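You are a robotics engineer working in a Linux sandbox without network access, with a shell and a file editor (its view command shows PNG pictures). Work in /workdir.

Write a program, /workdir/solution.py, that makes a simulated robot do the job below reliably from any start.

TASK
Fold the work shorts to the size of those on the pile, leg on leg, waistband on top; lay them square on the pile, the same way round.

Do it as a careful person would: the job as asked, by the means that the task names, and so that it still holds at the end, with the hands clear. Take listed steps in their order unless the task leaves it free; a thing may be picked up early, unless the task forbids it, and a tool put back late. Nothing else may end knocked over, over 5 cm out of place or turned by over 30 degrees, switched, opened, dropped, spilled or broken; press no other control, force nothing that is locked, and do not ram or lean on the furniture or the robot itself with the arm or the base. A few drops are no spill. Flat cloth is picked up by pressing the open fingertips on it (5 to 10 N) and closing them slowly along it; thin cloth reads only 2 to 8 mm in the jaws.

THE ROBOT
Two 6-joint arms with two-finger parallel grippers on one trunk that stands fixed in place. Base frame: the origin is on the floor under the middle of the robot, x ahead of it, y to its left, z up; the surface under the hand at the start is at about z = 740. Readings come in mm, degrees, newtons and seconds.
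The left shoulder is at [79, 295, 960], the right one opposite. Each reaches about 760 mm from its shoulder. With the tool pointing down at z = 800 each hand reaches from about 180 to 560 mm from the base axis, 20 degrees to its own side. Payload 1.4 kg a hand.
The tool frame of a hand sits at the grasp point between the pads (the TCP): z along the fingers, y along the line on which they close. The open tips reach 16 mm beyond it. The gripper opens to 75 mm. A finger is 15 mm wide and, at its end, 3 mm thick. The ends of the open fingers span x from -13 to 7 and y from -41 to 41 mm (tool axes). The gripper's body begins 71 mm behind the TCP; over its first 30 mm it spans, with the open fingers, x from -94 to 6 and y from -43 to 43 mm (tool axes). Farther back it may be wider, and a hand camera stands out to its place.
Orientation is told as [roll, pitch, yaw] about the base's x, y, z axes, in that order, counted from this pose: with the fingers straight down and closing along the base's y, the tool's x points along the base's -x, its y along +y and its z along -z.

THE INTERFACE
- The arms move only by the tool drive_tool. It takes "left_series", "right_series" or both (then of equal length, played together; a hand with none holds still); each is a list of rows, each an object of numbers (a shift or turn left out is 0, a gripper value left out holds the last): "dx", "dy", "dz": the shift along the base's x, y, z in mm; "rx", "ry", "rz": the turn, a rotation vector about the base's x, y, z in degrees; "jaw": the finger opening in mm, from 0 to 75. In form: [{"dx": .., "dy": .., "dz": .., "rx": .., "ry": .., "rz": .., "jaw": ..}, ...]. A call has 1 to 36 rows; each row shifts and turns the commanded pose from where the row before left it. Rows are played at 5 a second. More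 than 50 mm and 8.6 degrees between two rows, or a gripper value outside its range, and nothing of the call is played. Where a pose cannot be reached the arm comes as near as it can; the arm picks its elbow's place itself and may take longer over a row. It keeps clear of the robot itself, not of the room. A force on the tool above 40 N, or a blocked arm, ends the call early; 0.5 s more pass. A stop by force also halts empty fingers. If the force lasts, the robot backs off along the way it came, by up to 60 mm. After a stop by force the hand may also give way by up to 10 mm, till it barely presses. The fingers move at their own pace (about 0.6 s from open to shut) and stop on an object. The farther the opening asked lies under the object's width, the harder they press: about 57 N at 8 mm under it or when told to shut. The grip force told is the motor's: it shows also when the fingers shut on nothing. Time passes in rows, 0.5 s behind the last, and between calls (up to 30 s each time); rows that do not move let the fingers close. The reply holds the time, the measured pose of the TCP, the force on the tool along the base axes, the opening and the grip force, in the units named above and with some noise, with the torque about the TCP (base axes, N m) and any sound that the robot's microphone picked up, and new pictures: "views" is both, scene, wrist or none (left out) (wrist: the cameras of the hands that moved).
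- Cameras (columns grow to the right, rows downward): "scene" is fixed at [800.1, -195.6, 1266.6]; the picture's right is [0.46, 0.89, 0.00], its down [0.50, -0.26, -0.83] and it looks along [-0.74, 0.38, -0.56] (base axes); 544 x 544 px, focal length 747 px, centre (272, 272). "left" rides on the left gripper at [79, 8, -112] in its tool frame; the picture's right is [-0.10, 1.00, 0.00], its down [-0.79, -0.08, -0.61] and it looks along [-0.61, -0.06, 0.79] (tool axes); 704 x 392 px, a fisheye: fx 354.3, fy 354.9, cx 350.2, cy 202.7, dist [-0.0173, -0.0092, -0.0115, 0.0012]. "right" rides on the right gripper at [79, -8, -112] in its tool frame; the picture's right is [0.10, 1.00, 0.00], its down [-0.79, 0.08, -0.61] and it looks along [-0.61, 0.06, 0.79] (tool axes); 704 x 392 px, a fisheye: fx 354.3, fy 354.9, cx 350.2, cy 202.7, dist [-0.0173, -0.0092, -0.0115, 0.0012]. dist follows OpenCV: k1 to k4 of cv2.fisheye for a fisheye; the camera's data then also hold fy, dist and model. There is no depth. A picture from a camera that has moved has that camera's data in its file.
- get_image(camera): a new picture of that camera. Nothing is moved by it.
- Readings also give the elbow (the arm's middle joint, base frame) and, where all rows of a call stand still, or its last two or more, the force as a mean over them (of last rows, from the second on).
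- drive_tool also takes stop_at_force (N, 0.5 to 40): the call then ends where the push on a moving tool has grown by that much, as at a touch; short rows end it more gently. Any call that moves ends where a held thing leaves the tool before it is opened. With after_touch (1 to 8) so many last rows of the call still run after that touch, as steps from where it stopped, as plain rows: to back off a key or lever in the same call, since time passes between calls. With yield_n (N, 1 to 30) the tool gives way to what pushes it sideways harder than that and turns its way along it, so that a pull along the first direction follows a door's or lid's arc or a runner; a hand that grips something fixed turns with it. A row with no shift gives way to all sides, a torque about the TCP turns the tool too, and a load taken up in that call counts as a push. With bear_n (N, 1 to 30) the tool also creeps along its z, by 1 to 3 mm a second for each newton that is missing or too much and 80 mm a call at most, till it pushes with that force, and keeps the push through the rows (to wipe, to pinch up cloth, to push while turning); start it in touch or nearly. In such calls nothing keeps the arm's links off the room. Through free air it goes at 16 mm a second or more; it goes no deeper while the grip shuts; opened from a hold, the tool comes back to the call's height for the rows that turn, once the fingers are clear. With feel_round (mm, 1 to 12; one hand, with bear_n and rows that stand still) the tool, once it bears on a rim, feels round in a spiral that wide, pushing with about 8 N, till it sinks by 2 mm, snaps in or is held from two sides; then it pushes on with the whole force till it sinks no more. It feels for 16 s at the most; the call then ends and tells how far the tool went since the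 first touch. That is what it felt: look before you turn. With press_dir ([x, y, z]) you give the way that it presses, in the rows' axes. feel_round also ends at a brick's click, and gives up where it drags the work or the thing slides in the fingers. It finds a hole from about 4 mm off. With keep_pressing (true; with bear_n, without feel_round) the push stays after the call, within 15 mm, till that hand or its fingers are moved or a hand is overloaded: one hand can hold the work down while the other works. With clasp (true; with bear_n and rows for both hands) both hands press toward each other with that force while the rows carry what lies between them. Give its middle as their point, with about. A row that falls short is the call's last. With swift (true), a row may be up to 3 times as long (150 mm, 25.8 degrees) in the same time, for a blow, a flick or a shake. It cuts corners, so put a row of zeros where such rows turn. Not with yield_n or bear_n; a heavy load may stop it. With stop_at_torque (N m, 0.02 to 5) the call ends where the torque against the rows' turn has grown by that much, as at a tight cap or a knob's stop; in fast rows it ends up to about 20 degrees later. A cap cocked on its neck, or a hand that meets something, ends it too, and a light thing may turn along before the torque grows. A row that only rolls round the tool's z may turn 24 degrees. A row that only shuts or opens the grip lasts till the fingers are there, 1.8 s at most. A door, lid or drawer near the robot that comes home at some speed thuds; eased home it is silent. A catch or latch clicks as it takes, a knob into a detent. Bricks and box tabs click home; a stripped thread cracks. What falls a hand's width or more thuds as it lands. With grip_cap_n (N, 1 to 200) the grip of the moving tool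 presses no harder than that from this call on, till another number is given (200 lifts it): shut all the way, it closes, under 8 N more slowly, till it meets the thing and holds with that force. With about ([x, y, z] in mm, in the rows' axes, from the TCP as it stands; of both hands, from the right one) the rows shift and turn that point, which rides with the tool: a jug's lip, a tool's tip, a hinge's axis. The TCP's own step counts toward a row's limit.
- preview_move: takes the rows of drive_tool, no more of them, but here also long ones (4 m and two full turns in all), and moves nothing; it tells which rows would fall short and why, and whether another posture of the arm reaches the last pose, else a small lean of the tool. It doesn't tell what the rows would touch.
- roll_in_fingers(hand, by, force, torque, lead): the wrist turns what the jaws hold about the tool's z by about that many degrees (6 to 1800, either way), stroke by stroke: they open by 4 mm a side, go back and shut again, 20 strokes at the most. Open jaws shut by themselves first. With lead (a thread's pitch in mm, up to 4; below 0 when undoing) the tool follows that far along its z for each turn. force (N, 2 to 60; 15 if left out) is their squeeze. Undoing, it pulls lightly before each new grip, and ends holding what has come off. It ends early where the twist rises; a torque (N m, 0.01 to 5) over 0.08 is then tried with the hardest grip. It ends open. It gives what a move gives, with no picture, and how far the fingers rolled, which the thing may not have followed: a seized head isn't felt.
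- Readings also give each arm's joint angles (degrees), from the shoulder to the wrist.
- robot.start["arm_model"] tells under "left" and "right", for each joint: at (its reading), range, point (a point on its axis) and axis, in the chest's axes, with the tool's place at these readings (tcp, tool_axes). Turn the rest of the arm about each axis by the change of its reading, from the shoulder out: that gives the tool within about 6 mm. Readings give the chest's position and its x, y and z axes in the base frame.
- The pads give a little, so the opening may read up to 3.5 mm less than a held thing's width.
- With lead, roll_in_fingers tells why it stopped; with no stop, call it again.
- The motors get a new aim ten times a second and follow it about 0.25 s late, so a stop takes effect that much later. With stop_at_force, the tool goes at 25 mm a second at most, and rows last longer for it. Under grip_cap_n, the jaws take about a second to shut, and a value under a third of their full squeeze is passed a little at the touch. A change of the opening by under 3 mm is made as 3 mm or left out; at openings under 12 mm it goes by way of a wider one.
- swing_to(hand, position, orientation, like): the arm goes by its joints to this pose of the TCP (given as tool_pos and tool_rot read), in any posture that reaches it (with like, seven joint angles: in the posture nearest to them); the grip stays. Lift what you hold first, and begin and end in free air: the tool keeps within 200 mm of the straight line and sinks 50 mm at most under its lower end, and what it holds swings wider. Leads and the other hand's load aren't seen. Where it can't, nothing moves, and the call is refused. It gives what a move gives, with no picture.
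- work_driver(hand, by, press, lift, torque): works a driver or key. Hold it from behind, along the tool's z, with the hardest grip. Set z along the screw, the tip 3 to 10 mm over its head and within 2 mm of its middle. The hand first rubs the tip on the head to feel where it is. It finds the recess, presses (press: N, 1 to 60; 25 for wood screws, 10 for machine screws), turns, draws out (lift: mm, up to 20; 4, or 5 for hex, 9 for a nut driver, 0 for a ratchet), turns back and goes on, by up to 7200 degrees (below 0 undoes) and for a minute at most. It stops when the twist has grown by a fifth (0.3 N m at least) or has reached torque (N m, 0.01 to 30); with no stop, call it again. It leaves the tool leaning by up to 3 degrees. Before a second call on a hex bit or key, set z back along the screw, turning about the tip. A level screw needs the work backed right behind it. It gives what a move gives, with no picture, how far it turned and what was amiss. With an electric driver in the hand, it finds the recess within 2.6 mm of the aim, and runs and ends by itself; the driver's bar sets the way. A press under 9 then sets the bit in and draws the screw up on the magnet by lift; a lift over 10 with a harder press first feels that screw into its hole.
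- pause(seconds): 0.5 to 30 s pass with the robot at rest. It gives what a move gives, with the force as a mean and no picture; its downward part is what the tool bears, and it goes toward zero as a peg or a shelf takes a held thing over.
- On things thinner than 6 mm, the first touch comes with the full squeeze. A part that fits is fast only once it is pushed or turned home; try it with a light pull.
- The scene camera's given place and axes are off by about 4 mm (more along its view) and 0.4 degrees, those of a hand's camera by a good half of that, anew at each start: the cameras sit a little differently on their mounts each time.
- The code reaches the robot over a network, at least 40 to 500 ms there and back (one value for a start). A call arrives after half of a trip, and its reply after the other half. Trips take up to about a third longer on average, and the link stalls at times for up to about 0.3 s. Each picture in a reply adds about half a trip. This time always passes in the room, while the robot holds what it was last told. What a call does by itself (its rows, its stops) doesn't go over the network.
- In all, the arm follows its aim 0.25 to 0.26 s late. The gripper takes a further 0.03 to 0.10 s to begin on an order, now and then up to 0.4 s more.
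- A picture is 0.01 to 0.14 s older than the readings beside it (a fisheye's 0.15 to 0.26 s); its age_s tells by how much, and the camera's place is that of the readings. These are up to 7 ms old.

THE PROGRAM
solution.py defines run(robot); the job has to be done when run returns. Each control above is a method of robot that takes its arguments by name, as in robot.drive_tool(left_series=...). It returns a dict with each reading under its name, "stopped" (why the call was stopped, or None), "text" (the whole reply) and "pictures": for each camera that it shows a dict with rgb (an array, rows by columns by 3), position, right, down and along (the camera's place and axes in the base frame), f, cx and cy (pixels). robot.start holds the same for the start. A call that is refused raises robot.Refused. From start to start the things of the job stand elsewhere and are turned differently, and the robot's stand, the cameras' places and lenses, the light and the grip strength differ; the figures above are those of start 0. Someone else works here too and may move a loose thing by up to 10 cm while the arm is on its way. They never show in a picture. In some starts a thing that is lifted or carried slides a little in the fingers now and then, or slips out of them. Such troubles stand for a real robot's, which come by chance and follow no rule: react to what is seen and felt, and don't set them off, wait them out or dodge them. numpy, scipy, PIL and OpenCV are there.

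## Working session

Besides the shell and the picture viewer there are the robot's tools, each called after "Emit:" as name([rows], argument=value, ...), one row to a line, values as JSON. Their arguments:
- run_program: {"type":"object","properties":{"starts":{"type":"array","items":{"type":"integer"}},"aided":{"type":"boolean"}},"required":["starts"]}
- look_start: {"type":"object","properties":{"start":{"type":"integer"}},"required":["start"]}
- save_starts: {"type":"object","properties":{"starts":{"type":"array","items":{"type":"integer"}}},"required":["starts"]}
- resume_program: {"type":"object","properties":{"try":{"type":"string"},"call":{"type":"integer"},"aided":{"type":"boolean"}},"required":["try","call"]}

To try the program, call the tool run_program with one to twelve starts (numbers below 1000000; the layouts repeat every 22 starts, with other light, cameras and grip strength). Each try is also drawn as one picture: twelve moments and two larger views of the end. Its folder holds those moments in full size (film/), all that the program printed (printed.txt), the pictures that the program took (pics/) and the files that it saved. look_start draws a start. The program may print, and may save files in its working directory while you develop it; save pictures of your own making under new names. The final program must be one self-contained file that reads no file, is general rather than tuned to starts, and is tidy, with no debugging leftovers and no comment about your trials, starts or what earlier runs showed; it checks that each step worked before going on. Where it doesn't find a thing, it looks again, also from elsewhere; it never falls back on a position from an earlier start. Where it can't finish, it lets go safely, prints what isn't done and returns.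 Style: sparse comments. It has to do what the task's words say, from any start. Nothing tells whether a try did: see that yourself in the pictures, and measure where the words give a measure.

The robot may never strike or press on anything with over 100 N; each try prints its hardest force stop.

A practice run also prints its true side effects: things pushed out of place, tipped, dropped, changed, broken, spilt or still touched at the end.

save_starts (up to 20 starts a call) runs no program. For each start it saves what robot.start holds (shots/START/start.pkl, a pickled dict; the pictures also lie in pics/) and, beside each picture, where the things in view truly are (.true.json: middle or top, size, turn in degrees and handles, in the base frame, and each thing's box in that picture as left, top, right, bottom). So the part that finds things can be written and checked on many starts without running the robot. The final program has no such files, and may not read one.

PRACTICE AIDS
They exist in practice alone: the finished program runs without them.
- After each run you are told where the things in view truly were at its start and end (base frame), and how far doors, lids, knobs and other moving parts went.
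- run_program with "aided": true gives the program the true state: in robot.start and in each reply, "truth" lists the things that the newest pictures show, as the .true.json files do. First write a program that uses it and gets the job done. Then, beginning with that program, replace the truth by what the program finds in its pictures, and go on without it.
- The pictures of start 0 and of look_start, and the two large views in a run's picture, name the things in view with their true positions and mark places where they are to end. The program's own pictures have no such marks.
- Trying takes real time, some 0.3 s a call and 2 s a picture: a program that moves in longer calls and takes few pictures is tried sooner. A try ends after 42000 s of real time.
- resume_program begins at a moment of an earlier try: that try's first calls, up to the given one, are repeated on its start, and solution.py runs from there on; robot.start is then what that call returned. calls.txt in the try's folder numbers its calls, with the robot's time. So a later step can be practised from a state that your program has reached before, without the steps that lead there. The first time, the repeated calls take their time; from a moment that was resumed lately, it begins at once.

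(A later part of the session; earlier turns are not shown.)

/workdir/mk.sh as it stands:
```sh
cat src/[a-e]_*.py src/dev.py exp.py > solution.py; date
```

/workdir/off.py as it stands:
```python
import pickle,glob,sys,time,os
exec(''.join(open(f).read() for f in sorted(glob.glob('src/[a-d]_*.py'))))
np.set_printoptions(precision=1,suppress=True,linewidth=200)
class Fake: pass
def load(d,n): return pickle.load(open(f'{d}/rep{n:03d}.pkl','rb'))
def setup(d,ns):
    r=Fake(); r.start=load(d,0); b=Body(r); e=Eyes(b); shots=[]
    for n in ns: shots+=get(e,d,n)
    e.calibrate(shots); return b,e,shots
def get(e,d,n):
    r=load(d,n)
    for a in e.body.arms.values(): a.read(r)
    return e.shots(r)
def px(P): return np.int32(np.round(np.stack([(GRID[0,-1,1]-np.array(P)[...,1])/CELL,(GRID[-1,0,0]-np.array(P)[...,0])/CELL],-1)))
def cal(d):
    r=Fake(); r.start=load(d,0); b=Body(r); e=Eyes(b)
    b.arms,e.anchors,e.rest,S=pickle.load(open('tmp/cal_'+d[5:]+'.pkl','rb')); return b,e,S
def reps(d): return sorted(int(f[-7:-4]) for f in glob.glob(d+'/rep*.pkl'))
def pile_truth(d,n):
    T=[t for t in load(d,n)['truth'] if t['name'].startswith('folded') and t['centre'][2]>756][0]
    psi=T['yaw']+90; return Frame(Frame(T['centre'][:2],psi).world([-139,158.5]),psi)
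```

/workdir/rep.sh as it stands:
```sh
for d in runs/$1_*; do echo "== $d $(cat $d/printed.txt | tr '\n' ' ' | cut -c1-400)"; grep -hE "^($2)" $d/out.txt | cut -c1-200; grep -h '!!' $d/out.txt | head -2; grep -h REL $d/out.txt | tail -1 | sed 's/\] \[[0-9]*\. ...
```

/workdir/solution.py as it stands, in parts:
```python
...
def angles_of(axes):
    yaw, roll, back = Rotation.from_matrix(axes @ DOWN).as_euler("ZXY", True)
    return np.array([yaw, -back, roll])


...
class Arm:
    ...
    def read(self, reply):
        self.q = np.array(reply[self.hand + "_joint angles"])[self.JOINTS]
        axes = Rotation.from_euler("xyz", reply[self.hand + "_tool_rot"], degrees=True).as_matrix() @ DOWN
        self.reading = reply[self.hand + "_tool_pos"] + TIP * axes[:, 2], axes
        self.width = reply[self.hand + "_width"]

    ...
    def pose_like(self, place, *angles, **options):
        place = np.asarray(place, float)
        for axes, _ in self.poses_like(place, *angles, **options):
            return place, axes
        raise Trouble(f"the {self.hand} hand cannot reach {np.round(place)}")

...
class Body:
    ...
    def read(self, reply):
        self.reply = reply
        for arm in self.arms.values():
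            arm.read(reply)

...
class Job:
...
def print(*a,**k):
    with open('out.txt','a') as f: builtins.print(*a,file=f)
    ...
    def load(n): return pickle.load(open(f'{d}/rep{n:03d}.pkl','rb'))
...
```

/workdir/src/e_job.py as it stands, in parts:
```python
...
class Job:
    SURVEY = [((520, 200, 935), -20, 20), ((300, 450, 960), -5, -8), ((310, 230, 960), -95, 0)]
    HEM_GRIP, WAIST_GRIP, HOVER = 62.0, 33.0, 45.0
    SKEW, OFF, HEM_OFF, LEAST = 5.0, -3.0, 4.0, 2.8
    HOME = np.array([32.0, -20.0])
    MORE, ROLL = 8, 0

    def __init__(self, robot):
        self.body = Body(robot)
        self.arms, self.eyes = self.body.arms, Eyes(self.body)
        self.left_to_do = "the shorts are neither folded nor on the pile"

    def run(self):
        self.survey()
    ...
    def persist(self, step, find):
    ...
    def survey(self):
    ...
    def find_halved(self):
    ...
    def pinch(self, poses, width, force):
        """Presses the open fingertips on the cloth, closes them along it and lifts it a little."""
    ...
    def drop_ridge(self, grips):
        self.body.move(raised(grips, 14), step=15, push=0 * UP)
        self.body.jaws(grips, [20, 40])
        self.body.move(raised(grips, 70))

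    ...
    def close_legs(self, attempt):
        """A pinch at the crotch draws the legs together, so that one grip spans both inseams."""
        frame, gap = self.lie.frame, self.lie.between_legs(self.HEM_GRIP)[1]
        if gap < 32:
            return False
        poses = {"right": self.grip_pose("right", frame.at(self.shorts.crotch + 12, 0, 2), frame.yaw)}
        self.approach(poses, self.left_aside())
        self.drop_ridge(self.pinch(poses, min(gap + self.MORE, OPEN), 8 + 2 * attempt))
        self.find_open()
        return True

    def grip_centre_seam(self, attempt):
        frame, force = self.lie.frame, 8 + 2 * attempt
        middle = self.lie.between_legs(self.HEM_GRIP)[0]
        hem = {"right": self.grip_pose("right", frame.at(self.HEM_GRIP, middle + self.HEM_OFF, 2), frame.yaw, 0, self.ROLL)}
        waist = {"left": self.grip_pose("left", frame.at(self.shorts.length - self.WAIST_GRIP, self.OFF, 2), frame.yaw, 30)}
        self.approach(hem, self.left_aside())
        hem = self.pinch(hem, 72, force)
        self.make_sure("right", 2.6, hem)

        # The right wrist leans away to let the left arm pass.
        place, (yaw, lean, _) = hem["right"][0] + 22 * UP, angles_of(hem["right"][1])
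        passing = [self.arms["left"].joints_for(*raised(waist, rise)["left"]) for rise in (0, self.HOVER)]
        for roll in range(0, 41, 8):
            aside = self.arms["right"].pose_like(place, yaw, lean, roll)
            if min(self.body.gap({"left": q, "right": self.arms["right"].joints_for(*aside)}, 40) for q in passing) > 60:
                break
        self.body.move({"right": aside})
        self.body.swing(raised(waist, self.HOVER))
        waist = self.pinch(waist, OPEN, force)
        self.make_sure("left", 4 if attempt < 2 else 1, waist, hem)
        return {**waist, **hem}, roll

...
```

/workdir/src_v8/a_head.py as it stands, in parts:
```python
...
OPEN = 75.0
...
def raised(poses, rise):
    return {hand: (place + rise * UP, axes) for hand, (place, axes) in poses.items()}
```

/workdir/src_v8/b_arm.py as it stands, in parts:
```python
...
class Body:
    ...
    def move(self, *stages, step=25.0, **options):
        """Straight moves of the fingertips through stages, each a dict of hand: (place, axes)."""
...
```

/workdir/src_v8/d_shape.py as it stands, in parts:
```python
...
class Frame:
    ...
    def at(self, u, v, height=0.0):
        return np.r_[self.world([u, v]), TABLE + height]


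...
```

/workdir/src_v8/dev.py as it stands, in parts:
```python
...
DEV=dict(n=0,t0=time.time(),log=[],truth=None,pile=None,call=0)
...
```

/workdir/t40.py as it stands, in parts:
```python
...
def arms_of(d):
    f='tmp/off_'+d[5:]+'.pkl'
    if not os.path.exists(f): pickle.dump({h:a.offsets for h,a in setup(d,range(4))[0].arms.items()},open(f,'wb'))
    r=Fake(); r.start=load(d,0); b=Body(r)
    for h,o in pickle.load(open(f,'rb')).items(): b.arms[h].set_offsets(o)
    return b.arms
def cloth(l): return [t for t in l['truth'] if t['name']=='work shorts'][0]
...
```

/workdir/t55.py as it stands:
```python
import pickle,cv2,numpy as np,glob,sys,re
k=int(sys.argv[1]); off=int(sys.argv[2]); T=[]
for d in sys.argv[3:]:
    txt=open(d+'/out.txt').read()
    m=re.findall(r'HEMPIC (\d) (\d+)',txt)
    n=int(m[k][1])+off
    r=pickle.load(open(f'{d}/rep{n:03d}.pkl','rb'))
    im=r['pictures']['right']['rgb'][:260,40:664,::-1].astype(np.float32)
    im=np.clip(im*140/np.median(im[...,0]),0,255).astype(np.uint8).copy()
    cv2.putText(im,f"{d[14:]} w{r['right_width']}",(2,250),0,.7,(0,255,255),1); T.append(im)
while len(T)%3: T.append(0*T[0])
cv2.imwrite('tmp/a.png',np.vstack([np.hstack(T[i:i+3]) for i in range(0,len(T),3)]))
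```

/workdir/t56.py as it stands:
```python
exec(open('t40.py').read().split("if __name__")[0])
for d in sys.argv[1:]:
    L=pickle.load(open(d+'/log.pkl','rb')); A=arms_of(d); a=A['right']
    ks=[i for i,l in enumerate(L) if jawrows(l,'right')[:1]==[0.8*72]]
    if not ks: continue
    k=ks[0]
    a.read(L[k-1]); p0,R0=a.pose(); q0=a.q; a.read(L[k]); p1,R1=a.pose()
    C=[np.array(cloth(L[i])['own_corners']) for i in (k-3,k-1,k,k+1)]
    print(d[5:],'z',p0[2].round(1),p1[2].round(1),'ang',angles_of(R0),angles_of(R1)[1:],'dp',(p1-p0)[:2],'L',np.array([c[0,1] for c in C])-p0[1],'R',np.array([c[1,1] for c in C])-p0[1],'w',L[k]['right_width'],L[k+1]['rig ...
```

View /workdir/tmp/a.png

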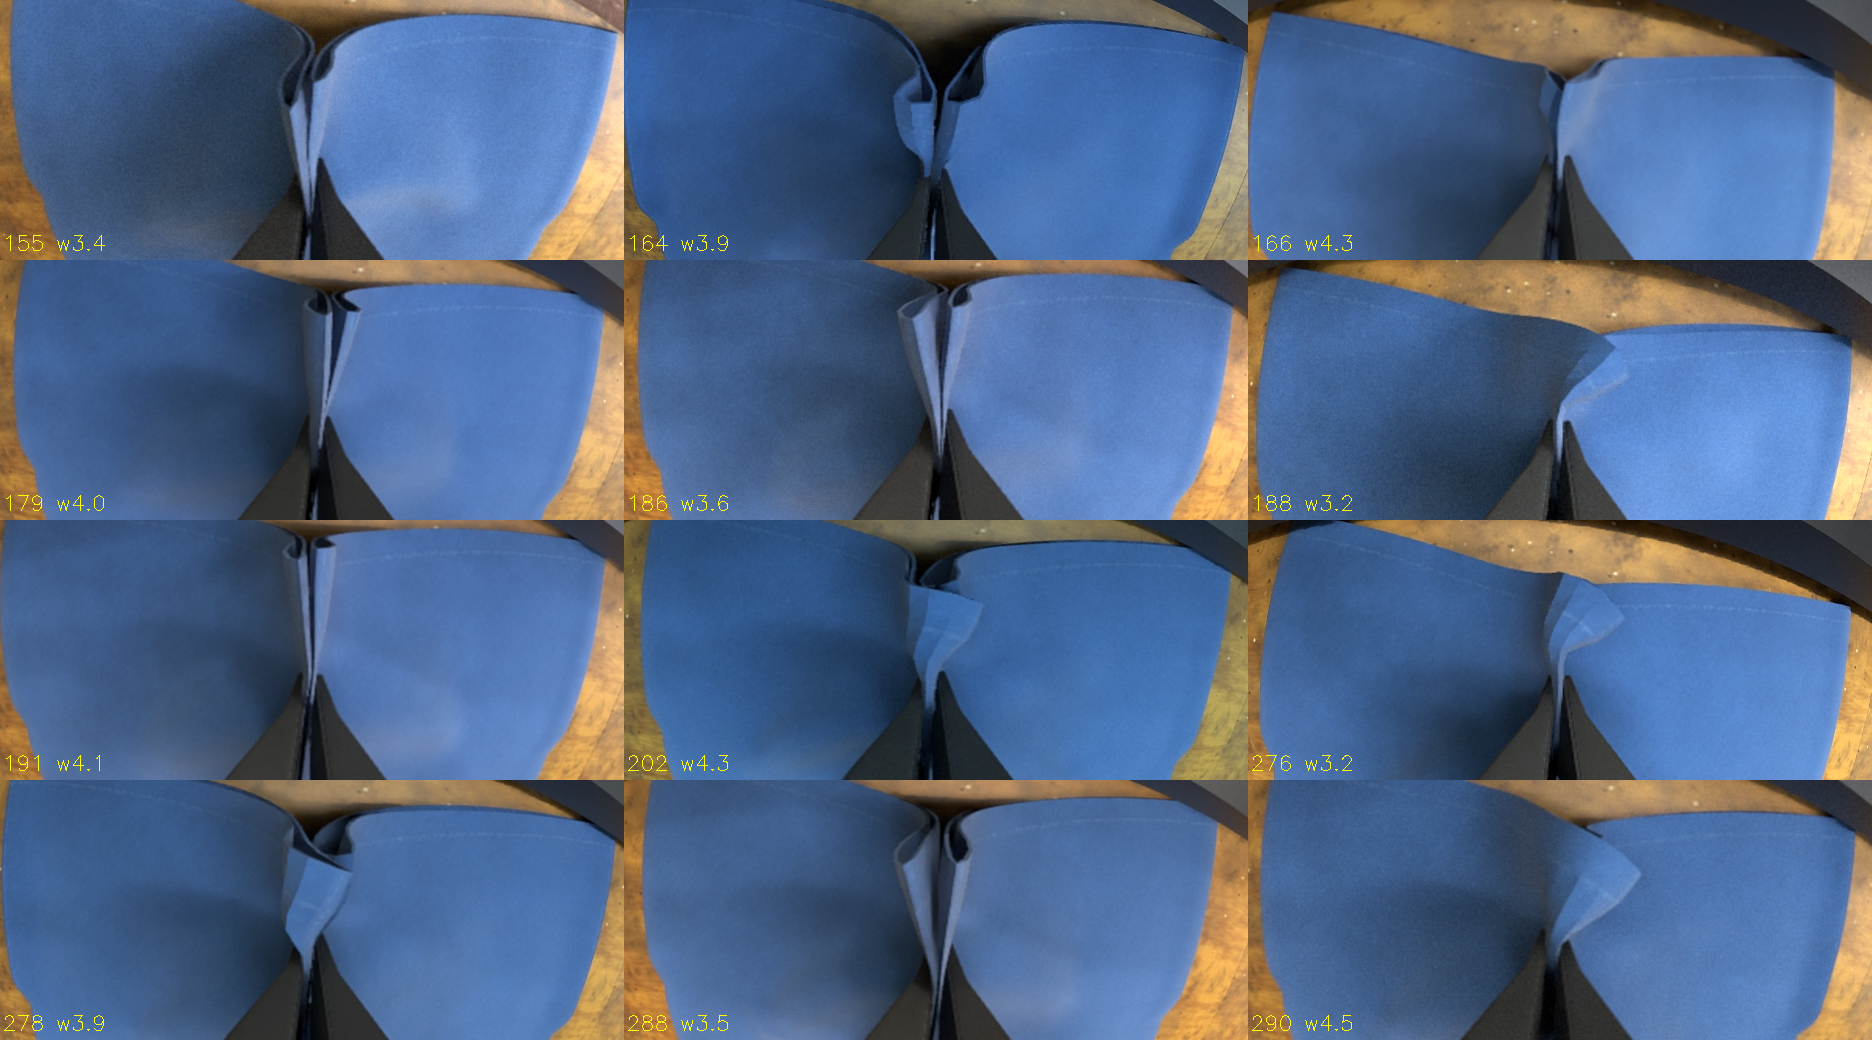

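```bash
cd /workdir; for r in 009 010 011 012 013 019 020; do d=$(ls -d runs/${r}_* | head -1); echo $r; grep -h "HEM_GRIP.*=\|HEM_GRIP'" $d/solution.py | cut -c1-260| head -3; done; cat > t57.py <<'E'
exec(open('t40.py').read().split("if __name__")[0])
for d in sys.argv[1:]:
    a=arms_of(d)['right']; T=cloth(load(d,0)); c=np.array(T['own_corners']); o=c[:2].mean(0)
    print(d,a.offsets,[angles_of(a.pose_like([o[0]+u,o[1],742],0,0,2,width=75,costs=(4,1,0),rise=r)[1])[1].round() for r in (45,30) for u in (62,75,90,105,120)])
E
python3 t57.py runs/037_start{276,188,166,290,288} runs/028_start182
```

```text
009
010
011
012
013
019
020
    HEM_GRIP, WAIST_GRIP, HOVER = 62.0, 33.0, 45.0
runs/037_start276 [ 0.4 -0.4 -3.3 14.5 -2.1 -0.5] [np.float64(-21.0), np.float64(-15.0), np.float64(-9.0), np.float64(-3.0), np.float64(-0.0), np.float64(-21.0), np.float64(-15.0), np.float64(-9.0), np.float64(-3.0), np.float64(-0.0)]
runs/037_start188 [ 0.3 -0.6 -1.8 12.7 -2.2 -1.3] [np.float64(-21.0), np.float64(-15.0), np.float64(-9.0), np.float64(-3.0), np.float64(-0.0), np.float64(-21.0), np.float64(-15.0), np.float64(-9.0), np.float64(-3.0), np.float64(-0.0)]
runs/037_start166 [ 0.4 -0.6 -3.2 13.9 -2.2 -1. ] [np.float64(-21.0), np.float64(-15.0), np.float64(-9.0), np.float64(-3.0), np.float64(-0.0), np.float64(-21.0), np.float64(-15.0), np.float64(-9.0), np.float64(-3.0), np.float64(-0.0)]
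runs/037_start290 [ 0.5 -0.  -1.1  1.9  0.1  0.2] [np.float64(-9.0), np.float64(-3.0), np.float64(-0.0), np.float64(-0.0), np.float64(-0.0), np.float64(-9.0), np.float64(-3.0), np.float64(-0.0), np.float64(-0.0), np.float64(-0.0)]
runs/037_start288 [ 0.9  0.  -1.1 -0.9  2.6  4.9] [np.float64(-6.0), np.float64(-3.0), np.float64(-0.0), np.float64(-0.0), np.float64(-0.0), np.float64(-6.0), np.float64(-3.0), np.float64(-0.0), np.float64(-0.0), np.float64(-0.0)]
runs/028_start182 [ 1.  -0.3 -0.9  1.6  1.9  3.6] [np.float64(-6.0), np.float64(-3.0), np.float64(-0.0), np.float64(-0.0), np.float64(-0.0), np.float64(-6.0), np.float64(-3.0), np.float64(-0.0), np.float64(-0.0), np.float64(-0.0)]
```

```bash
cd /workdir; for r in 009 010 011 012 013 019; do d=$(ls -d runs/${r}_* | head -1); echo == $r; grep -hn "VAR *=\|between_legs(\|^P *=\|^CFG\|^EXP" $d/solution.py | cut -c1-330| head -5; done
```

```text
== 009
== 010
== 011
== 012
== 013
== 019
```

```bash
cd /workdir; tail -45 $(ls -d runs/010_* | head -1)/solution.py | cut -c1-240; echo ......; tail -50 $(ls -d runs/012_* | head -1)/solution.py | cut -c1-240
```

```text
    for h in series:
        a=s.arms[h]; p,R=a.pose(); g,G,_=a.true_chain(st[h][0])
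        print(f"    {h[0]} {p} err{p-g}{turn_vector(R@G.T)} F{r[h+'_contact_force']} w{r[h+'_width']} g{r[h+'_finger_force']}")
    for l in r['text'].split('\n'):
        if 'reach' in l or 'sound' in l or 'heard' in l: print('    !!',l[:220])
    DEV['log'].append(dict({k:v for k,v in r.items() if k!='pictures'},st=st,series=series,o=o)); pickle.dump(DEV['log'],open('log.pkl','wb'))
    dev_keep(r)
    return ok
Body.drive=dev_drive; Body.__init__=dev_init
def run(robot):
    j=Job(robot); b=j.body; A=j.arms; k=which(); rng=np.random.default_rng(k); out=[]
    b.swing({'left':((420,300,880),aim(0,10)),'right':((420,-300,880),aim(0,10))},jaw={h:(75 if k%2 else 3) for h in HANDS},rest=3)
    W=A['left'].width
    def rows(a,qs):
        R=[]; last=a.command
        for q in qs:
            (p0,r0,_),(p1,r1,_)=a.chain(last),a.chain(q); last=q
            R.append(dict(zip(("dx","dy","dz","rx","ry","rz"),np.r_[p1-TIP*r1[:,2]-p0+TIP*r0[:,2],turn_vector(r1@r0.T)].tolist())))
        return R
    def rnd(h,p):
        for _ in range(30):
            rad=heading(p[:2]-A[h].base)
            R=turn([0,0,rad])@turn([rng.normal()*15,-rng.uniform(-20,55),0])@turn([0,0,rng.uniform(-100,100)])@DOWN
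            q,room=A[h].solve(p,R)
            if room[0]>6: return q[0],A[h].clearance(p,R,W)
        return None,-99
    while len(out)<160:
        if len(out)%4==3:
            h=HANDS[rng.integers(2)]; q,c=rnd(h,np.array([rng.uniform(160,260),rng.uniform(-600,100)*(1 if h=='right' else -1),rng.uniform(750,800)]))
            if q is None or c>-15: continue
            S=np.linspace(0,1,150); f=lambda s:A[h].command+s*(q-A[h].command)
            g=np.array([A[h].clearance(*A[h].chain(f(s))[:2],W) for s in S]); ends={h:q}
        else:
            c=np.array([rng.uniform(250,550),rng.uniform(-400,200),rng.uniform(760,1000)]); d=np.r_[spin(rng.uniform(-20,150))@[rng.uniform(60,190),0],0]
            (ql,cl),(qr,cr)=rnd('left',c+d),rnd('right',c-d)
            if min(cl,cr)<15: continue
            ends={'left':ql,'right':qr}
            if not -50<b.gap(ends,W)<-10: continue
            S=np.linspace(0,1,150); g=np.array([b.gap({h:A[h].command+s*(q-A[h].command) for h,q in ends.items()},W) for s in S])
        i0=max(np.argmax(g<85),6); ss=np.r_[np.linspace(0,S[i0],7)[1:-1],np.linspace(S[i0],1,31)]
        qs={h:[A[h].command+s*(q-A[h].command) for s in ss] for h,q in ends.items()}
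        try: r=robot.preview_move(**{h+'_series':rows(A[h],qs[h]) for h in qs})
        except robot.Refused as e: print('refused',e); continue
        if len(out)<5: print({k:v for k,v in r.items() if k!='truth'})
        out.append((qs,W,r['text'])); pickle.dump(out,open('prev.pkl','wb'))
......
    def pinch(g,w):
        b.move(up(g,10),step=15,jaw=w); b.settle(g)
        b.move(g,step=4,push={h:-8*UP for h in g},views='wrist')
        b.jaws({h:np.r_[np.linspace(w[h],14,P['rows'])[1:],0,0] for h in g},views='wrist')
    g={'right':A['right'].pose_like(F.at(205,0,2),0,0,width=75,costs=(3,1,0),rise=45)}
    b.swing(up(g,45),views='wrist',rest=1); j.look(); pinch(g,{'right':75})
    b.move(up(g,25),step=10,push={'right':0*UP}); b.jaws({'right':[20,40]}); b.move(up(g,70),jaw={'right':75})
    g=show({'right':A['right'].pose_like(F.at(P['uN'],0,2),0,0,width=75,costs=(3,1,0),rise=45),
       'left':A['left'].pose_like(F.at(P['uF'],0,2),P['yF'],25,width=75,costs=(2,1,0),rise=45)})
    b.swing({'right':(g['right'][0]+[20,0,110],g['right'][1]),'left':((520,260,900),aim(-20,30))})
    b.swing(up(g,45),views='both',rest=1); print([s.marks for s in j.look()])
    pinch(g,{'right':P['wN'],'left':75})
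    b.move(up(g,30),step=10,push={h:1.5*UP for h in HANDS})
    span=P['uF']-P['uN']-5; a0={h:angles_of(R) for h,(p,R) in g.items()}
    def stage(x,y,yaw,zn,zf,roll=0):
        G=Frame([x,y],yaw)
        return show({h:A[h].pose_like(G.at(u,0,z),a0[h][0]+yaw,a0[h][1],roll,costs=(1,1.5,.7)) for h,u,z in (('right',0,zn),('left',(span**2-(zn-zf)**2)**.5,zf))})
    x,y=g['right'][0][:2]; Ln=293-P['wN']/2; Lf=178
    S0,S1=np.array([335,-300,41.]),np.array([240,20,24.])
    b.move(stage(x+10,y-30,6,130,110),stage(x+40,y-90,15,Ln+35,Lf+50),stage(*S0,Ln+35,Lf+40),step=25,views='both',rest=2)
    def down(s,roll=0,dz=0):
        return stage(*(S0+s*(S1-S0)),np.interp(s,[0,.3,.5,.7,.87,1],[Ln+5,.87*Ln,.7*Ln,.46*Ln,.22*Ln,20])+dz,np.interp(s,[0,.3,.5,.7,.87,1],[Lf+5,.92*Lf,.78*Lf,.55*Lf,.3*Lf,20])+dz,roll)
    b.move(down(0),down(.3),down(.5),step=20,views='both')
    b.move(down(.7,-5),down(.87,-15),down(1,-25),step=20,views='both',push={h:0*UP for h in HANDS})
    b.jaws({h:[25,50] for h in HANDS},views='wrist')
    b.move(down(1.08,-20,8),down(1.12,-10,80),step=20)
    S=final_look(j,[{'left':((500,200,960),-35,10),'right':((330,-200,960),70,0)},{'left':((330,200,960),-70,0),'right':((420,-500,970),-30,0)}])
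    mosaic(S,'half.png'); mosaic(S[-3:],'pile.png',770)
    G=Frame(Frame(S1[:2],S1[2]).world([-P['uN'],45]),S1[2])
    cells,rim=min(patches(*cloth_map(S)),key=lambda p:np.linalg.norm(p[0].mean(0)-G.world([240,-140])))
    outline=np.vstack([sh.rim[sh.rim[:,1]<0],np.c_[np.arange(sh.crotch,sh.length),0*np.arange(sh.crotch,sh.length)]])
    G,share=fit_outline(outline,rim,G); print('half',G.origin,G.yaw,share)
    h='right'; g=show({h:A[h].pose_like(G.at(200,-143,4),G.yaw-90,0,width=75,costs=(3,1,0),rise=45)})
    b.swing({'left':((300,400,960),aim(-20,0)),h:(g[h][0]+45*UP,g[h][1])},views='wrist',rest=1); j.look()
    pinch(g,{h:P['w2']})
    b.move(up(g,30),step=10,push={h:3*UP})
    T=DEV['pile']; psi=T['yaw']+90; Q=Frame(T['centre'][:2],psi); Q=Frame(Q.world([-139,15]),psi); L=280-P['w2']/2; e=P['w2']/2
    dy=angles_of(g[h][1])[0]-G.yaw
    def at(p,yaw,roll): return show({h:A[h].pose_like(p,yaw+dy,0,roll,costs=(2,1.5,.4))})
    b.move(at(g[h][0]+[0,-20,150],G.yaw,5),at(g[h][0]+[0,-60,L+60],G.yaw,20),step=20,views='both',rest=2)
    b.move(at(Q.at(e+330,0,32+L+20),psi,40),step=25,views='both',rest=2)
    def lay(d,z,roll): return at(Q.at(e+d,0,32+z),psi,roll)
    b.move(lay(320,L-15,40),lay(220,L-75,30),lay(150,.8*(L-78),30),step=20,views='both')
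    b.move(lay(80,.5*(L-78),P['roll']),lay(30,45,P['roll']),lay(0,25,P['roll']),step=20,views='both',push={h:0*UP})
    b.jaws({h:[20,40]},views='wrist')
    b.move(lay(-30,40,P['roll']),lay(-30,110,10),step=20)
    c=T['centre']
    S=final_look(j,[{'left':((330,-100,960),-60,30),'right':((c[0]+60,c[1]-30,990),-30,0)}])
    mosaic([s for s in S if s.arm and s.arm.hand=='right'],'end.png',780)
    print('REL',Q.local(np.array(DEV['truth']['own_corners']+[DEV['truth']['neck']])).round().tolist(),'want [202,-174]x2 [278,-54]x2 [278,143]',DEV['pile']['centre'],c)
```

```bash
cd /workdir; for r in 011 012 013 019; do d=$(ls -d runs/${r}_* | head -1); echo == $r; grep -h "uN" $d/solution.py | grep -v "P\['uN'\]" | cut -c1-400| head -8; done
```

```text
== 011
    P=dict(uN=60,uF=445,mode='far',H=325)
    P.update({2:{},14:dict(uN=110,mode='both'),15:dict(uN=50,mode='pre'),8:dict(uN=100),5:dict(uN=75,mode='pre'),3:dict(uN=45)}[k])
== 012
    P=dict(uN=60,uF=445,wN=75,yF=-14,rows=6,w2=75,roll=30,hand='right')
    P.update({2:dict(wN=55),14:dict(yF=-4,rows=4),15:dict(wN=45,uN=50,w2=55),8:dict(uN=75,wN=60,roll=45),5:dict(uN=75,rows=4,roll=10),3:dict(uN=50,wN=60,rows=3)}[k])
== 013
    P=dict(uN=62,uF=445,wN=72,yF=-14,rows=5,roll=35,beta=0,late=0,f2=8,r2=6)
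== 019
    P=dict(uN=62,uF=445,wN=72,yF=-14,rows=4,roll=35,f2=9,r2=4,gam=0,over=0,diag=0,R=752,vR=-245,S0=(340,-270,33),S1=(245,110,26),dirn=50,uC=205,hitch=0)
```

```bash
cd /workdir; python3 - <<'E'
s=open('src/e_job.py').read()
s=s.replace("MORE, ROLL = 8, 0","MORE, ROLL, CROTCH, HOIST = 20, 2, 12, 0")
s=s.replace("frame.at(self.shorts.crotch + 12, 0, 2)","frame.at(self.shorts.crotch + self.CROTCH, 0, 2)")
s=s.replace("""        self.drop_ridge(self.pinch(poses, min(gap + self.MORE, OPEN), 8 + 2 * attempt))
""","""        grips = self.pinch(poses, min(gap + self.MORE, OPEN), 8 + 2 * attempt)
        if self.HOIST:
            self.body.move(raised(grips, self.HOIST), step=10)
        self.drop_ridge(grips)
""")
s=s.replace("hem = self.pinch(hem, 72, force)","hem = self.pinch(hem, OPEN, force + 2)")
open('src/e_job.py','w').write(s)
E
cp exp_main.py exp.py; cat >> exp.py <<'E'

_ms=Job.make_sure
def ms(s,hand,least,*p):
    if least==2.6:
        s.body.move(raised(p[0],31),views='wrist',rest=1); print('HEMPIC',0,DEV['call'])
    return _ms(s,hand,least,*p)
Job.make_sure=ms
E
cp exp.py exp_main.py; cat >> exp.py <<'E'
def half_only(s):
    s.survey(); s.persist(s.fold_lengthwise,s.find_open); s.find_halved()
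Job.run=half_only
STARTS=[276,288,202,191,186,166,179,278,290,280,164,188]
E
cp exp.py exp_half.py; echo "VAR={n:dict(HEM_GRIP=90.) for n in STARTS}" >> exp.py; sh mk.sh; sed -i 's/==\[0.8\*72\]\]/==[60.0]][1:]/' t56.py
```

```text
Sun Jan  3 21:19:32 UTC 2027
```

Emit:
run_program(starts=[276,288,202,191,186,166,179,278,290,280,164,188], aided=true)

```text
start 276: the program ran to its end; ended at 221 s after 84 calls; force stops 0; side effects: none; picture: runs/038_start276/film.png
truly, at the start (base frame, mm): work shorts middle [428.0, 80.0, 743.0], its own corners (two of the hem, then the upper outer ends) [[190.0, 397.0, 747.0], [190.0, -237.0, 746.0], [670.0, -118.0, 747.0], [669.0, 275.0, 751.0]], the middle of its top edge [670.0, 80.0, 742.0], 100% lying open; folded work shorts middle [361.0, -455.0, 764.0], turned -94.0 degrees; folded work shorts middle [367.0, -449.0, 748.0], turned -96.0 degrees
truly, at the end (base frame, mm): work shorts middle [422.0, 82.0, 743.0], its own corners (two of the hem, then the upper outer ends) [[185.0, 370.0, 744.0], [169.0, -184.0, 752.0], [657.0, -117.0, 747.0], [657.0, 273.0, 751.0]], the middle of its top edge [667.0, 79.0, 742.0], 96% lying open

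start 288: the program ran to its end; ended at 113 s after 41 calls; force stops 0; side effects: none; picture: runs/038_start288/film.png
truly, at the start (base frame, mm): work shorts middle [428.0, -20.0, 743.0], its own corners (two of the hem, then the upper outer ends) [[190.0, 297.0, 747.0], [190.0, -337.0, 746.0], [670.0, -218.0, 747.0], [669.0, 175.0, 751.0]], the middle of its top edge [670.0, -20.0, 742.0], 100% lying open; folded work shorts middle [338.0, -514.0, 764.0], turned -86.0 degrees; folded work shorts middle [343.0, -507.0, 748.0], turned -88.0 degrees
truly, at the end (base frame, mm): work shorts middle [413.0, 89.0, 746.0], its own corners (two of the hem, then the upper outer ends) [[274.0, -161.0, 742.0], [276.0, -163.0, 752.0], [656.0, 148.0, 748.0], [643.0, 117.0, 746.0]], the middle of its top edge [580.0, 288.0, 742.0], 49% lying open; folded work shorts middle [338.0, -514.0, 764.0], turned -86.0 degrees; folded work shorts middle [343.0, -507.0, 748.0], turned -88.0 degrees

start 202: the program ran to its end; ended at 114 s after 41 calls; force stops 0; side effects: none; picture: runs/038_start202/film.png
truly, at the start (base frame, mm): work shorts middle [428.0, -20.0, 743.0], its own corners (two of the hem, then the upper outer ends) [[190.0, 297.0, 747.0], [190.0, -337.0, 746.0], [670.0, -218.0, 747.0], [669.0, 175.0, 751.0]], the middle of its top edge [670.0, -20.0, 742.0], 100% lying open; folded work shorts middle [412.0, -527.0, 764.0], turned -80.0 degrees; folded work shorts middle [416.0, -520.0, 748.0], turned -82.0 degrees
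truly, at the end (base frame, mm): work shorts middle [422.0, 85.0, 746.0], its own corners (two of the hem, then the upper outer ends) [[274.0, -162.0, 741.0], [268.0, -159.0, 760.0], [663.0, 132.0, 759.0], [653.0, 133.0, 743.0]], the middle of its top edge [580.0, 292.0, 743.0], 49% lying open; folded work shorts middle [412.0, -527.0, 764.0], turned -80.0 degrees; folded work shorts middle [416.0, -520.0, 748.0], turned -82.0 degrees

start 191: the program ran to its end; ended at 124 s after 41 calls; force stops 0; side effects: none; picture: runs/038_start191/film.png
truly, at the start (base frame, mm): work shorts middle [428.0, -20.0, 743.0], its own corners (two of the hem, then the upper outer ends) [[190.0, 297.0, 747.0], [190.0, -337.0, 746.0], [670.0, -218.0, 747.0], [669.0, 175.0, 751.0]], the middle of its top edge [670.0, -20.0, 742.0], 100% lying open; folded work shorts middle [315.0, -536.0, 764.0], turned -96.0 degrees; folded work shorts middle [321.0, -530.0, 748.0], turned -99.0 degrees
truly, at the end (base frame, mm): work shorts middle [419.0, 89.0, 748.0], its own corners (two of the hem, then the upper outer ends) [[315.0, -151.0, 742.0], [279.0, -165.0, 747.0], [662.0, 134.0, 758.0], [628.0, 142.0, 741.0]], the middle of its top edge [577.0, 294.0, 745.0], 49% lying open; folded work shorts middle [315.0, -536.0, 764.0], turned -96.0 degrees; folded work shorts middle [321.0, -530.0, 748.0], turned -99.0 degrees

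start 186: the program ran to its end; ended at 119 s after 41 calls; force stops 0; side effects: none; picture: runs/038_start186/film.png
truly, at the start (base frame, mm): work shorts middle [428.0, -20.0, 743.0], its own corners (two of the hem, then the upper outer ends) [[190.0, 297.0, 747.0], [190.0, -337.0, 746.0], [670.0, -218.0, 747.0], [669.0, 175.0, 751.0]], the middle of its top edge [670.0, -20.0, 742.0], 100% lying open
truly, at the end (base frame, mm): work shorts middle [420.0, 88.0, 745.0], its own corners (two of the hem, then the upper outer ends) [[275.0, -163.0, 742.0], [268.0, -161.0, 758.0], [663.0, 131.0, 761.0], [651.0, 140.0, 744.0]], the middle of its top edge [580.0, 303.0, 749.0], 50% lying open

start 166: the program ran to its end; ended at 201 s after 84 calls; force stops 0; side effects: none; picture: runs/038_start166/film.png
truly, at the start (base frame, mm): work shorts middle [428.0, 80.0, 743.0], its own corners (two of the hem, then the upper outer ends) [[190.0, 397.0, 747.0], [190.0, -237.0, 746.0], [670.0, -118.0, 747.0], [669.0, 275.0, 751.0]], the middle of its top edge [670.0, 80.0, 742.0], 100% lying open; folded work shorts middle [361.0, -455.0, 764.0], turned -94.0 degrees; folded work shorts middle [367.0, -449.0, 748.0], turned -96.0 degrees
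truly, at the end (base frame, mm): work shorts middle [421.0, 79.0, 743.0], its own corners (two of the hem, then the upper outer ends) [[183.0, 369.0, 743.0], [169.0, -193.0, 742.0], [658.0, -120.0, 745.0], [657.0, 272.0, 750.0]], the middle of its top edge [665.0, 77.0, 742.0], 97% lying open

start 179: the program ran to its end; ended at 125 s after 41 calls; force stops 0; side effects: none; picture: runs/038_start179/film.png
truly, at the start (base frame, mm): work shorts middle [428.0, -20.0, 743.0], its own corners (two of the hem, then the upper outer ends) [[190.0, 297.0, 747.0], [190.0, -337.0, 746.0], [670.0, -218.0, 747.0], [669.0, 175.0, 751.0]], the middle of its top edge [670.0, -20.0, 742.0], 100% lying open
truly, at the end (base frame, mm): work shorts middle [419.0, 89.0, 746.0], its own corners (two of the hem, then the upper outer ends) [[270.0, -150.0, 741.0], [273.0, -153.0, 765.0], [653.0, 135.0, 760.0], [650.0, 149.0, 741.0]], the middle of its top edge [572.0, 306.0, 746.0], 49% lying open

start 278: the program ran to its end; ended at 131 s after 41 calls; force stops 0; side effects: none; picture: runs/038_start278/film.png
truly, at the start (base frame, mm): work shorts middle [428.0, -20.0, 743.0], its own corners (two of the hem, then the upper outer ends) [[190.0, 297.0, 747.0], [190.0, -337.0, 746.0], [670.0, -218.0, 747.0], [669.0, 175.0, 751.0]], the middle of its top edge [670.0, -20.0, 742.0], 100% lying open; folded work shorts middle [426.0, -531.0, 764.0], turned -88.0 degrees; folded work shorts middle [431.0, -525.0, 748.0], turned -91.0 degrees
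truly, at the end (base frame, mm): work shorts middle [414.0, 85.0, 747.0], its own corners (two of the hem, then the upper outer ends) [[249.0, -159.0, 742.0], [267.0, -151.0, 757.0], [653.0, 129.0, 759.0], [649.0, 127.0, 741.0]], the middle of its top edge [580.0, 291.0, 743.0], 49% lying open; folded work shorts middle [426.0, -531.0, 764.0], turned -88.0 degrees

start 290: the program ran to its end; ended at 116 s after 41 calls; force stops 0; side effects: none; picture: runs/038_start290/film.png
truly, at the start (base frame, mm): work shorts middle [428.0, -20.0, 743.0], its own corners (two of the hem, then the upper outer ends) [[190.0, 297.0, 747.0], [190.0, -337.0, 746.0], [670.0, -218.0, 747.0], [669.0, 175.0, 751.0]], the middle of its top edge [670.0, -20.0, 742.0], 100% lying open; folded work shorts middle [412.0, -527.0, 764.0], turned -80.0 degrees; folded work shorts middle [416.0, -520.0, 748.0], turned -82.0 degrees
truly, at the end (base frame, mm): work shorts middle [420.0, 87.0, 747.0], its own corners (two of the hem, then the upper outer ends) [[278.0, -155.0, 744.0], [262.0, -156.0, 755.0], [657.0, 134.0, 742.0], [609.0, 178.0, 741.0]], the middle of its top edge [576.0, 298.0, 744.0], 48% lying open; folded work shorts middle [412.0, -527.0, 764.0], turned -80.0 degrees; folded work shorts middle [416.0, -520.0, 748.0], turned -82.0 degrees

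start 280: the program ran to its end; ended at 116 s after 41 calls; force stops 0; side effects: none; picture: runs/038_start280/film.png
truly, at the start (base frame, mm): work shorts middle [428.0, -20.0, 743.0], its own corners (two of the hem, then the upper outer ends) [[190.0, 297.0, 747.0], [190.0, -337.0, 746.0], [670.0, -218.0, 747.0], [669.0, 175.0, 751.0]], the middle of its top edge [670.0, -20.0, 742.0], 100% lying open
truly, at the end (base frame, mm): work shorts middle [418.0, 86.0, 747.0], its own corners (two of the hem, then the upper outer ends) [[275.0, -157.0, 742.0], [260.0, -158.0, 756.0], [656.0, 130.0, 760.0], [612.0, 165.0, 741.0]], the middle of its top edge [583.0, 291.0, 746.0], 48% lying open; folded work shorts middle [318.0, -519.0, 764.0], turned -86.0 degrees; folded work shorts middle [323.0, -513.0, 748.0], turned -89.0 degrees

start 164: the program ran to its end; ended at 112 s after 40 calls; force stops 0; side effects: none; picture: runs/038_start164/film.png
truly, at the start (base frame, mm): work shorts middle [428.0, -20.0, 743.0], its own corners (two of the hem, then the upper outer ends) [[190.0, 297.0, 747.0], [190.0, -337.0, 746.0], [670.0, -218.0, 747.0], [669.0, 175.0, 751.0]], the middle of its top edge [670.0, -20.0, 742.0], 100% lying open
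truly, at the end (base frame, mm): work shorts middle [421.0, 87.0, 748.0], its own corners (two of the hem, then the upper outer ends) [[266.0, -159.0, 742.0], [294.0, -142.0, 763.0], [659.0, 124.0, 756.0], [654.0, 142.0, 743.0]], the middle of its top edge [582.0, 302.0, 750.0], 49% lying open

start 188: the program ran to its end; ended at 123 s after 41 calls; force stops 0; side effects: none; picture: runs/038_start188/film.png
truly, at the start (base frame, mm): work shorts middle [428.0, 80.0, 743.0], its own corners (two of the hem, then the upper outer ends) [[190.0, 397.0, 747.0], [190.0, -237.0, 746.0], [670.0, -118.0, 747.0], [669.0, 275.0, 751.0]], the middle of its top edge [670.0, 80.0, 742.0], 100% lying open; folded work shorts middle [361.0, -455.0, 764.0], turned -94.0 degrees; folded work shorts middle [367.0, -449.0, 748.0], turned -96.0 degrees
truly, at the end (base frame, mm): work shorts middle [417.0, 81.0, 746.0], its own corners (two of the hem, then the upper outer ends) [[275.0, -164.0, 741.0], [254.0, -156.0, 760.0], [653.0, 128.0, 766.0], [653.0, 129.0, 741.0]], the middle of its top edge [585.0, 290.0, 743.0], 50% lying open; folded work shorts middle [361.0, -455.0, 764.0], turned -94.0 degrees; folded work shorts middle [367.0, -449.0, 748.0], turned -96.0 degrees
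```

```bash
cd /workdir; python3 t55.py 0 0 runs/038_*; python3 t40.py runs/038_*; sh rep.sh 038 'HALF|Not|Once' | cut -c1-200; cat ends.py
```

```text
038_start164 before [ -3.8 565. ] roll 1.5 after [  0.1 472. ] 4.2 -> hem [-32.2  -6. ] | waist -5.0 [ 1.7 18.6]
038_start179 before [ -1.3 560. ] roll 1.1 after [  3.4 475. ] 3.8 -> hem [-1.7  3.9] | waist 4.0 [ 2.1 14.2]
038_start186 before [ -3.7 565. ] roll 1.5 after [ -1.9 474. ] 3.6 -> hem [ 5.8 -4.3] | waist 1.0 [-8.  12.7]
038_start188 before [  1.5 573. ] roll 1.0 after [ -6.4 477. ] 3.4 -> hem [ 16.8 -14.9] | waist 1.0 [0.4 0.9]
038_start191 before [ -1.1 565. ] roll 1.6 after [  4.1 474. ] 4.6 -> hem [38.6  0.4] | waist 7.0 [-29.   19.5]
038_start202 before [  1.9 569. ] roll 1.3 after [  2.2 485. ] 6.9 -> hem [ 4.6 -4.9] | waist 3.0 [-9.   4.5]
038_start278 before [ -0.1 568. ] roll 1.4 after [  5.3 479. ] 4.6 -> hem [-19.7  -1.1] | waist 6.0 [-4.4 -0.5]
038_start280 before [ -4.6 556. ] roll 1.4 after [ -2.8 473. ] 7.0 -> hem [14.4 -4.4] | waist 7.0 [-28.8  48.3]
038_start288 before [ -3.5 564. ] roll 1.4 after [ -1.8 485. ] 4.3 -> hem [-1.2  2.6] | waist 9.0 [-23.1 -24.4]
038_start290 before [  0.6 573. ] roll 1.3 after [  0.1 480. ] 3.2 -> hem [15.3 -4.7] | waist 4.0 [-29.3  58.1]
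== runs/038_start164 
HALF [144.5 123.3] 22.2 1.0 [  2.6 481.1] ([[6, -307], [38, -302], [477, -194], [479, -175], [473, 0]], 790.0)
== runs/038_start166 
Once more: the right hand missed some of the cloth.
Once more: the right hand missed some of the cloth.
Once more: the right hand missed some of the cloth.
Not done: the shorts are neither folded nor on the pile (the right hand missed some of the cloth).
    !! right hand out of reach, approached as far as the arm can: row 2 (row 2: the arm would meet the robot's body; short by 8.0 mm and 1.0 degrees)
    !! right hand out of reach, approached as far as the arm can: row 2 (row 2: the arm would meet the robot's body; short by 3.0 mm and 0.0 degrees)
== runs/038_start179 
HALF [143.6 127.9] 22.5 1.0 [  3.3 471.3] ([[10, -305], [12, -309], [473, -188], [476, -174], [464, 1]], 773.0)
== runs/038_start186 
HALF [141.1 129.1] 21.8 1.0 [  3.4 481.2] ([[16, -321], [10, -316], [485, -192], [478, -179], [472, -1]], 764.0)
== runs/038_start188 
HALF [144.7 107.4] 23.4 1.0 [ -0.4 482.3] ([[12, -301], [-4, -285], [475, -183], [475, -182], [477, -7]], 769.0)
== runs/038_start191 
HALF [149.5 122.6] 22.9 1.0 [  3.3 476.7] ([[46, -316], [8, -315], [477, -189], [448, -168], [461, -8]], 772.0)
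== runs/038_start202 
HALF [147.8 122.9] 21.8 1.0 [  1.3 479.6] ([[11, -311], [7, -306], [482, -183], [473, -179], [464, -4]], 777.0)
== runs/038_start276 
Once more: the right hand missed some of the cloth.
Once more: the right hand missed some of the cloth.
Once more: the right hand missed some of the cloth.
Not done: the shorts are neither folded nor on the pile (the right hand missed some of the cloth).
    !! right hand out of reach, approached as far as the arm can: row 2 (row 2: the arm would meet the robot's body; short by 6.0 mm and 1.0 degrees)
    !! right hand out of reach, approached as far as the arm can: row 3 (row 3: the arm would meet the robot's body; short by 4.0 mm and 1.0 degrees)
== runs/038_start278 
HALF [137.1 127.9] 20.8 1.0 [  2.4 479. ] ([[3, -308], [22, -307], [483, -182], [478, -183], [472, -5]], 770.0)
== runs/038_start280 
HALF [143.2 131. ] 21.4 1.0 [  4.8 478.2] ([[17, -316], [3, -312], [477, -188], [449, -140], [468, -12]], 766.0)
== runs/038_start288 
HALF [141.6 125.2] 23.0 1.0 [ -0.2 478.4] ([[10, -315], [11, -318], [482, -180], [458, -204], [467, -22]], 771.0)
== runs/038_start290 
HALF [144.1 131.3] 21.6 1.0 [  3.8 485.2] ([[19, -315], [4, -311], [478, -186], [449, -128], [463, -4]], 771.0)
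import sys,glob,cv2,numpy as np,os
# ends.py RUN name:y0:y1,... [starts]   one row per name
n=int(sys.argv[1]); W=int(os.environ.get('W',1800))
ds=[f'runs/{n:03d}_start{s}' for s in sys.argv[3:]] or sorted(glob.glob(f'runs/{n:03d}_*'))
rows=[]
for k in range(0,len(ds),6):
 for spec in sys.argv[2].split(','):
  name,y0,y1=spec.split(':'); ims=[]
  for d in ds[k:k+6]:
    im=cv2.imread(f'{d}/{name}.png') if os.path.exists(f'{d}/{name}.png') else np.zeros((750,1350,3),np.uint8)
    im=im[(70 if int(y0)>0 else 170):730,500-int(y0):500-int(y1)]; sc=min(W/min(len(ds),6)/im.shape[1],1); im=cv2.resize(im,None,fx=sc,fy=sc,interpolation=cv2.INTER_AREA)
    im=np.clip(im*1.3,0,255).astype(np.uint8); cv2.putText(im,d.split('start')[-1]+' '+name,(5,20),0,.6,(0,255,255),2); ims.append(im)
  rows.append(np.hstack(ims))
w=max(r.shape[1] for r in rows)
cv2.imwrite('tmp/a.png',np.vstack([np.pad(r,((0,0),(0,w-r.shape[1]),(0,0))) for r in rows]))
```

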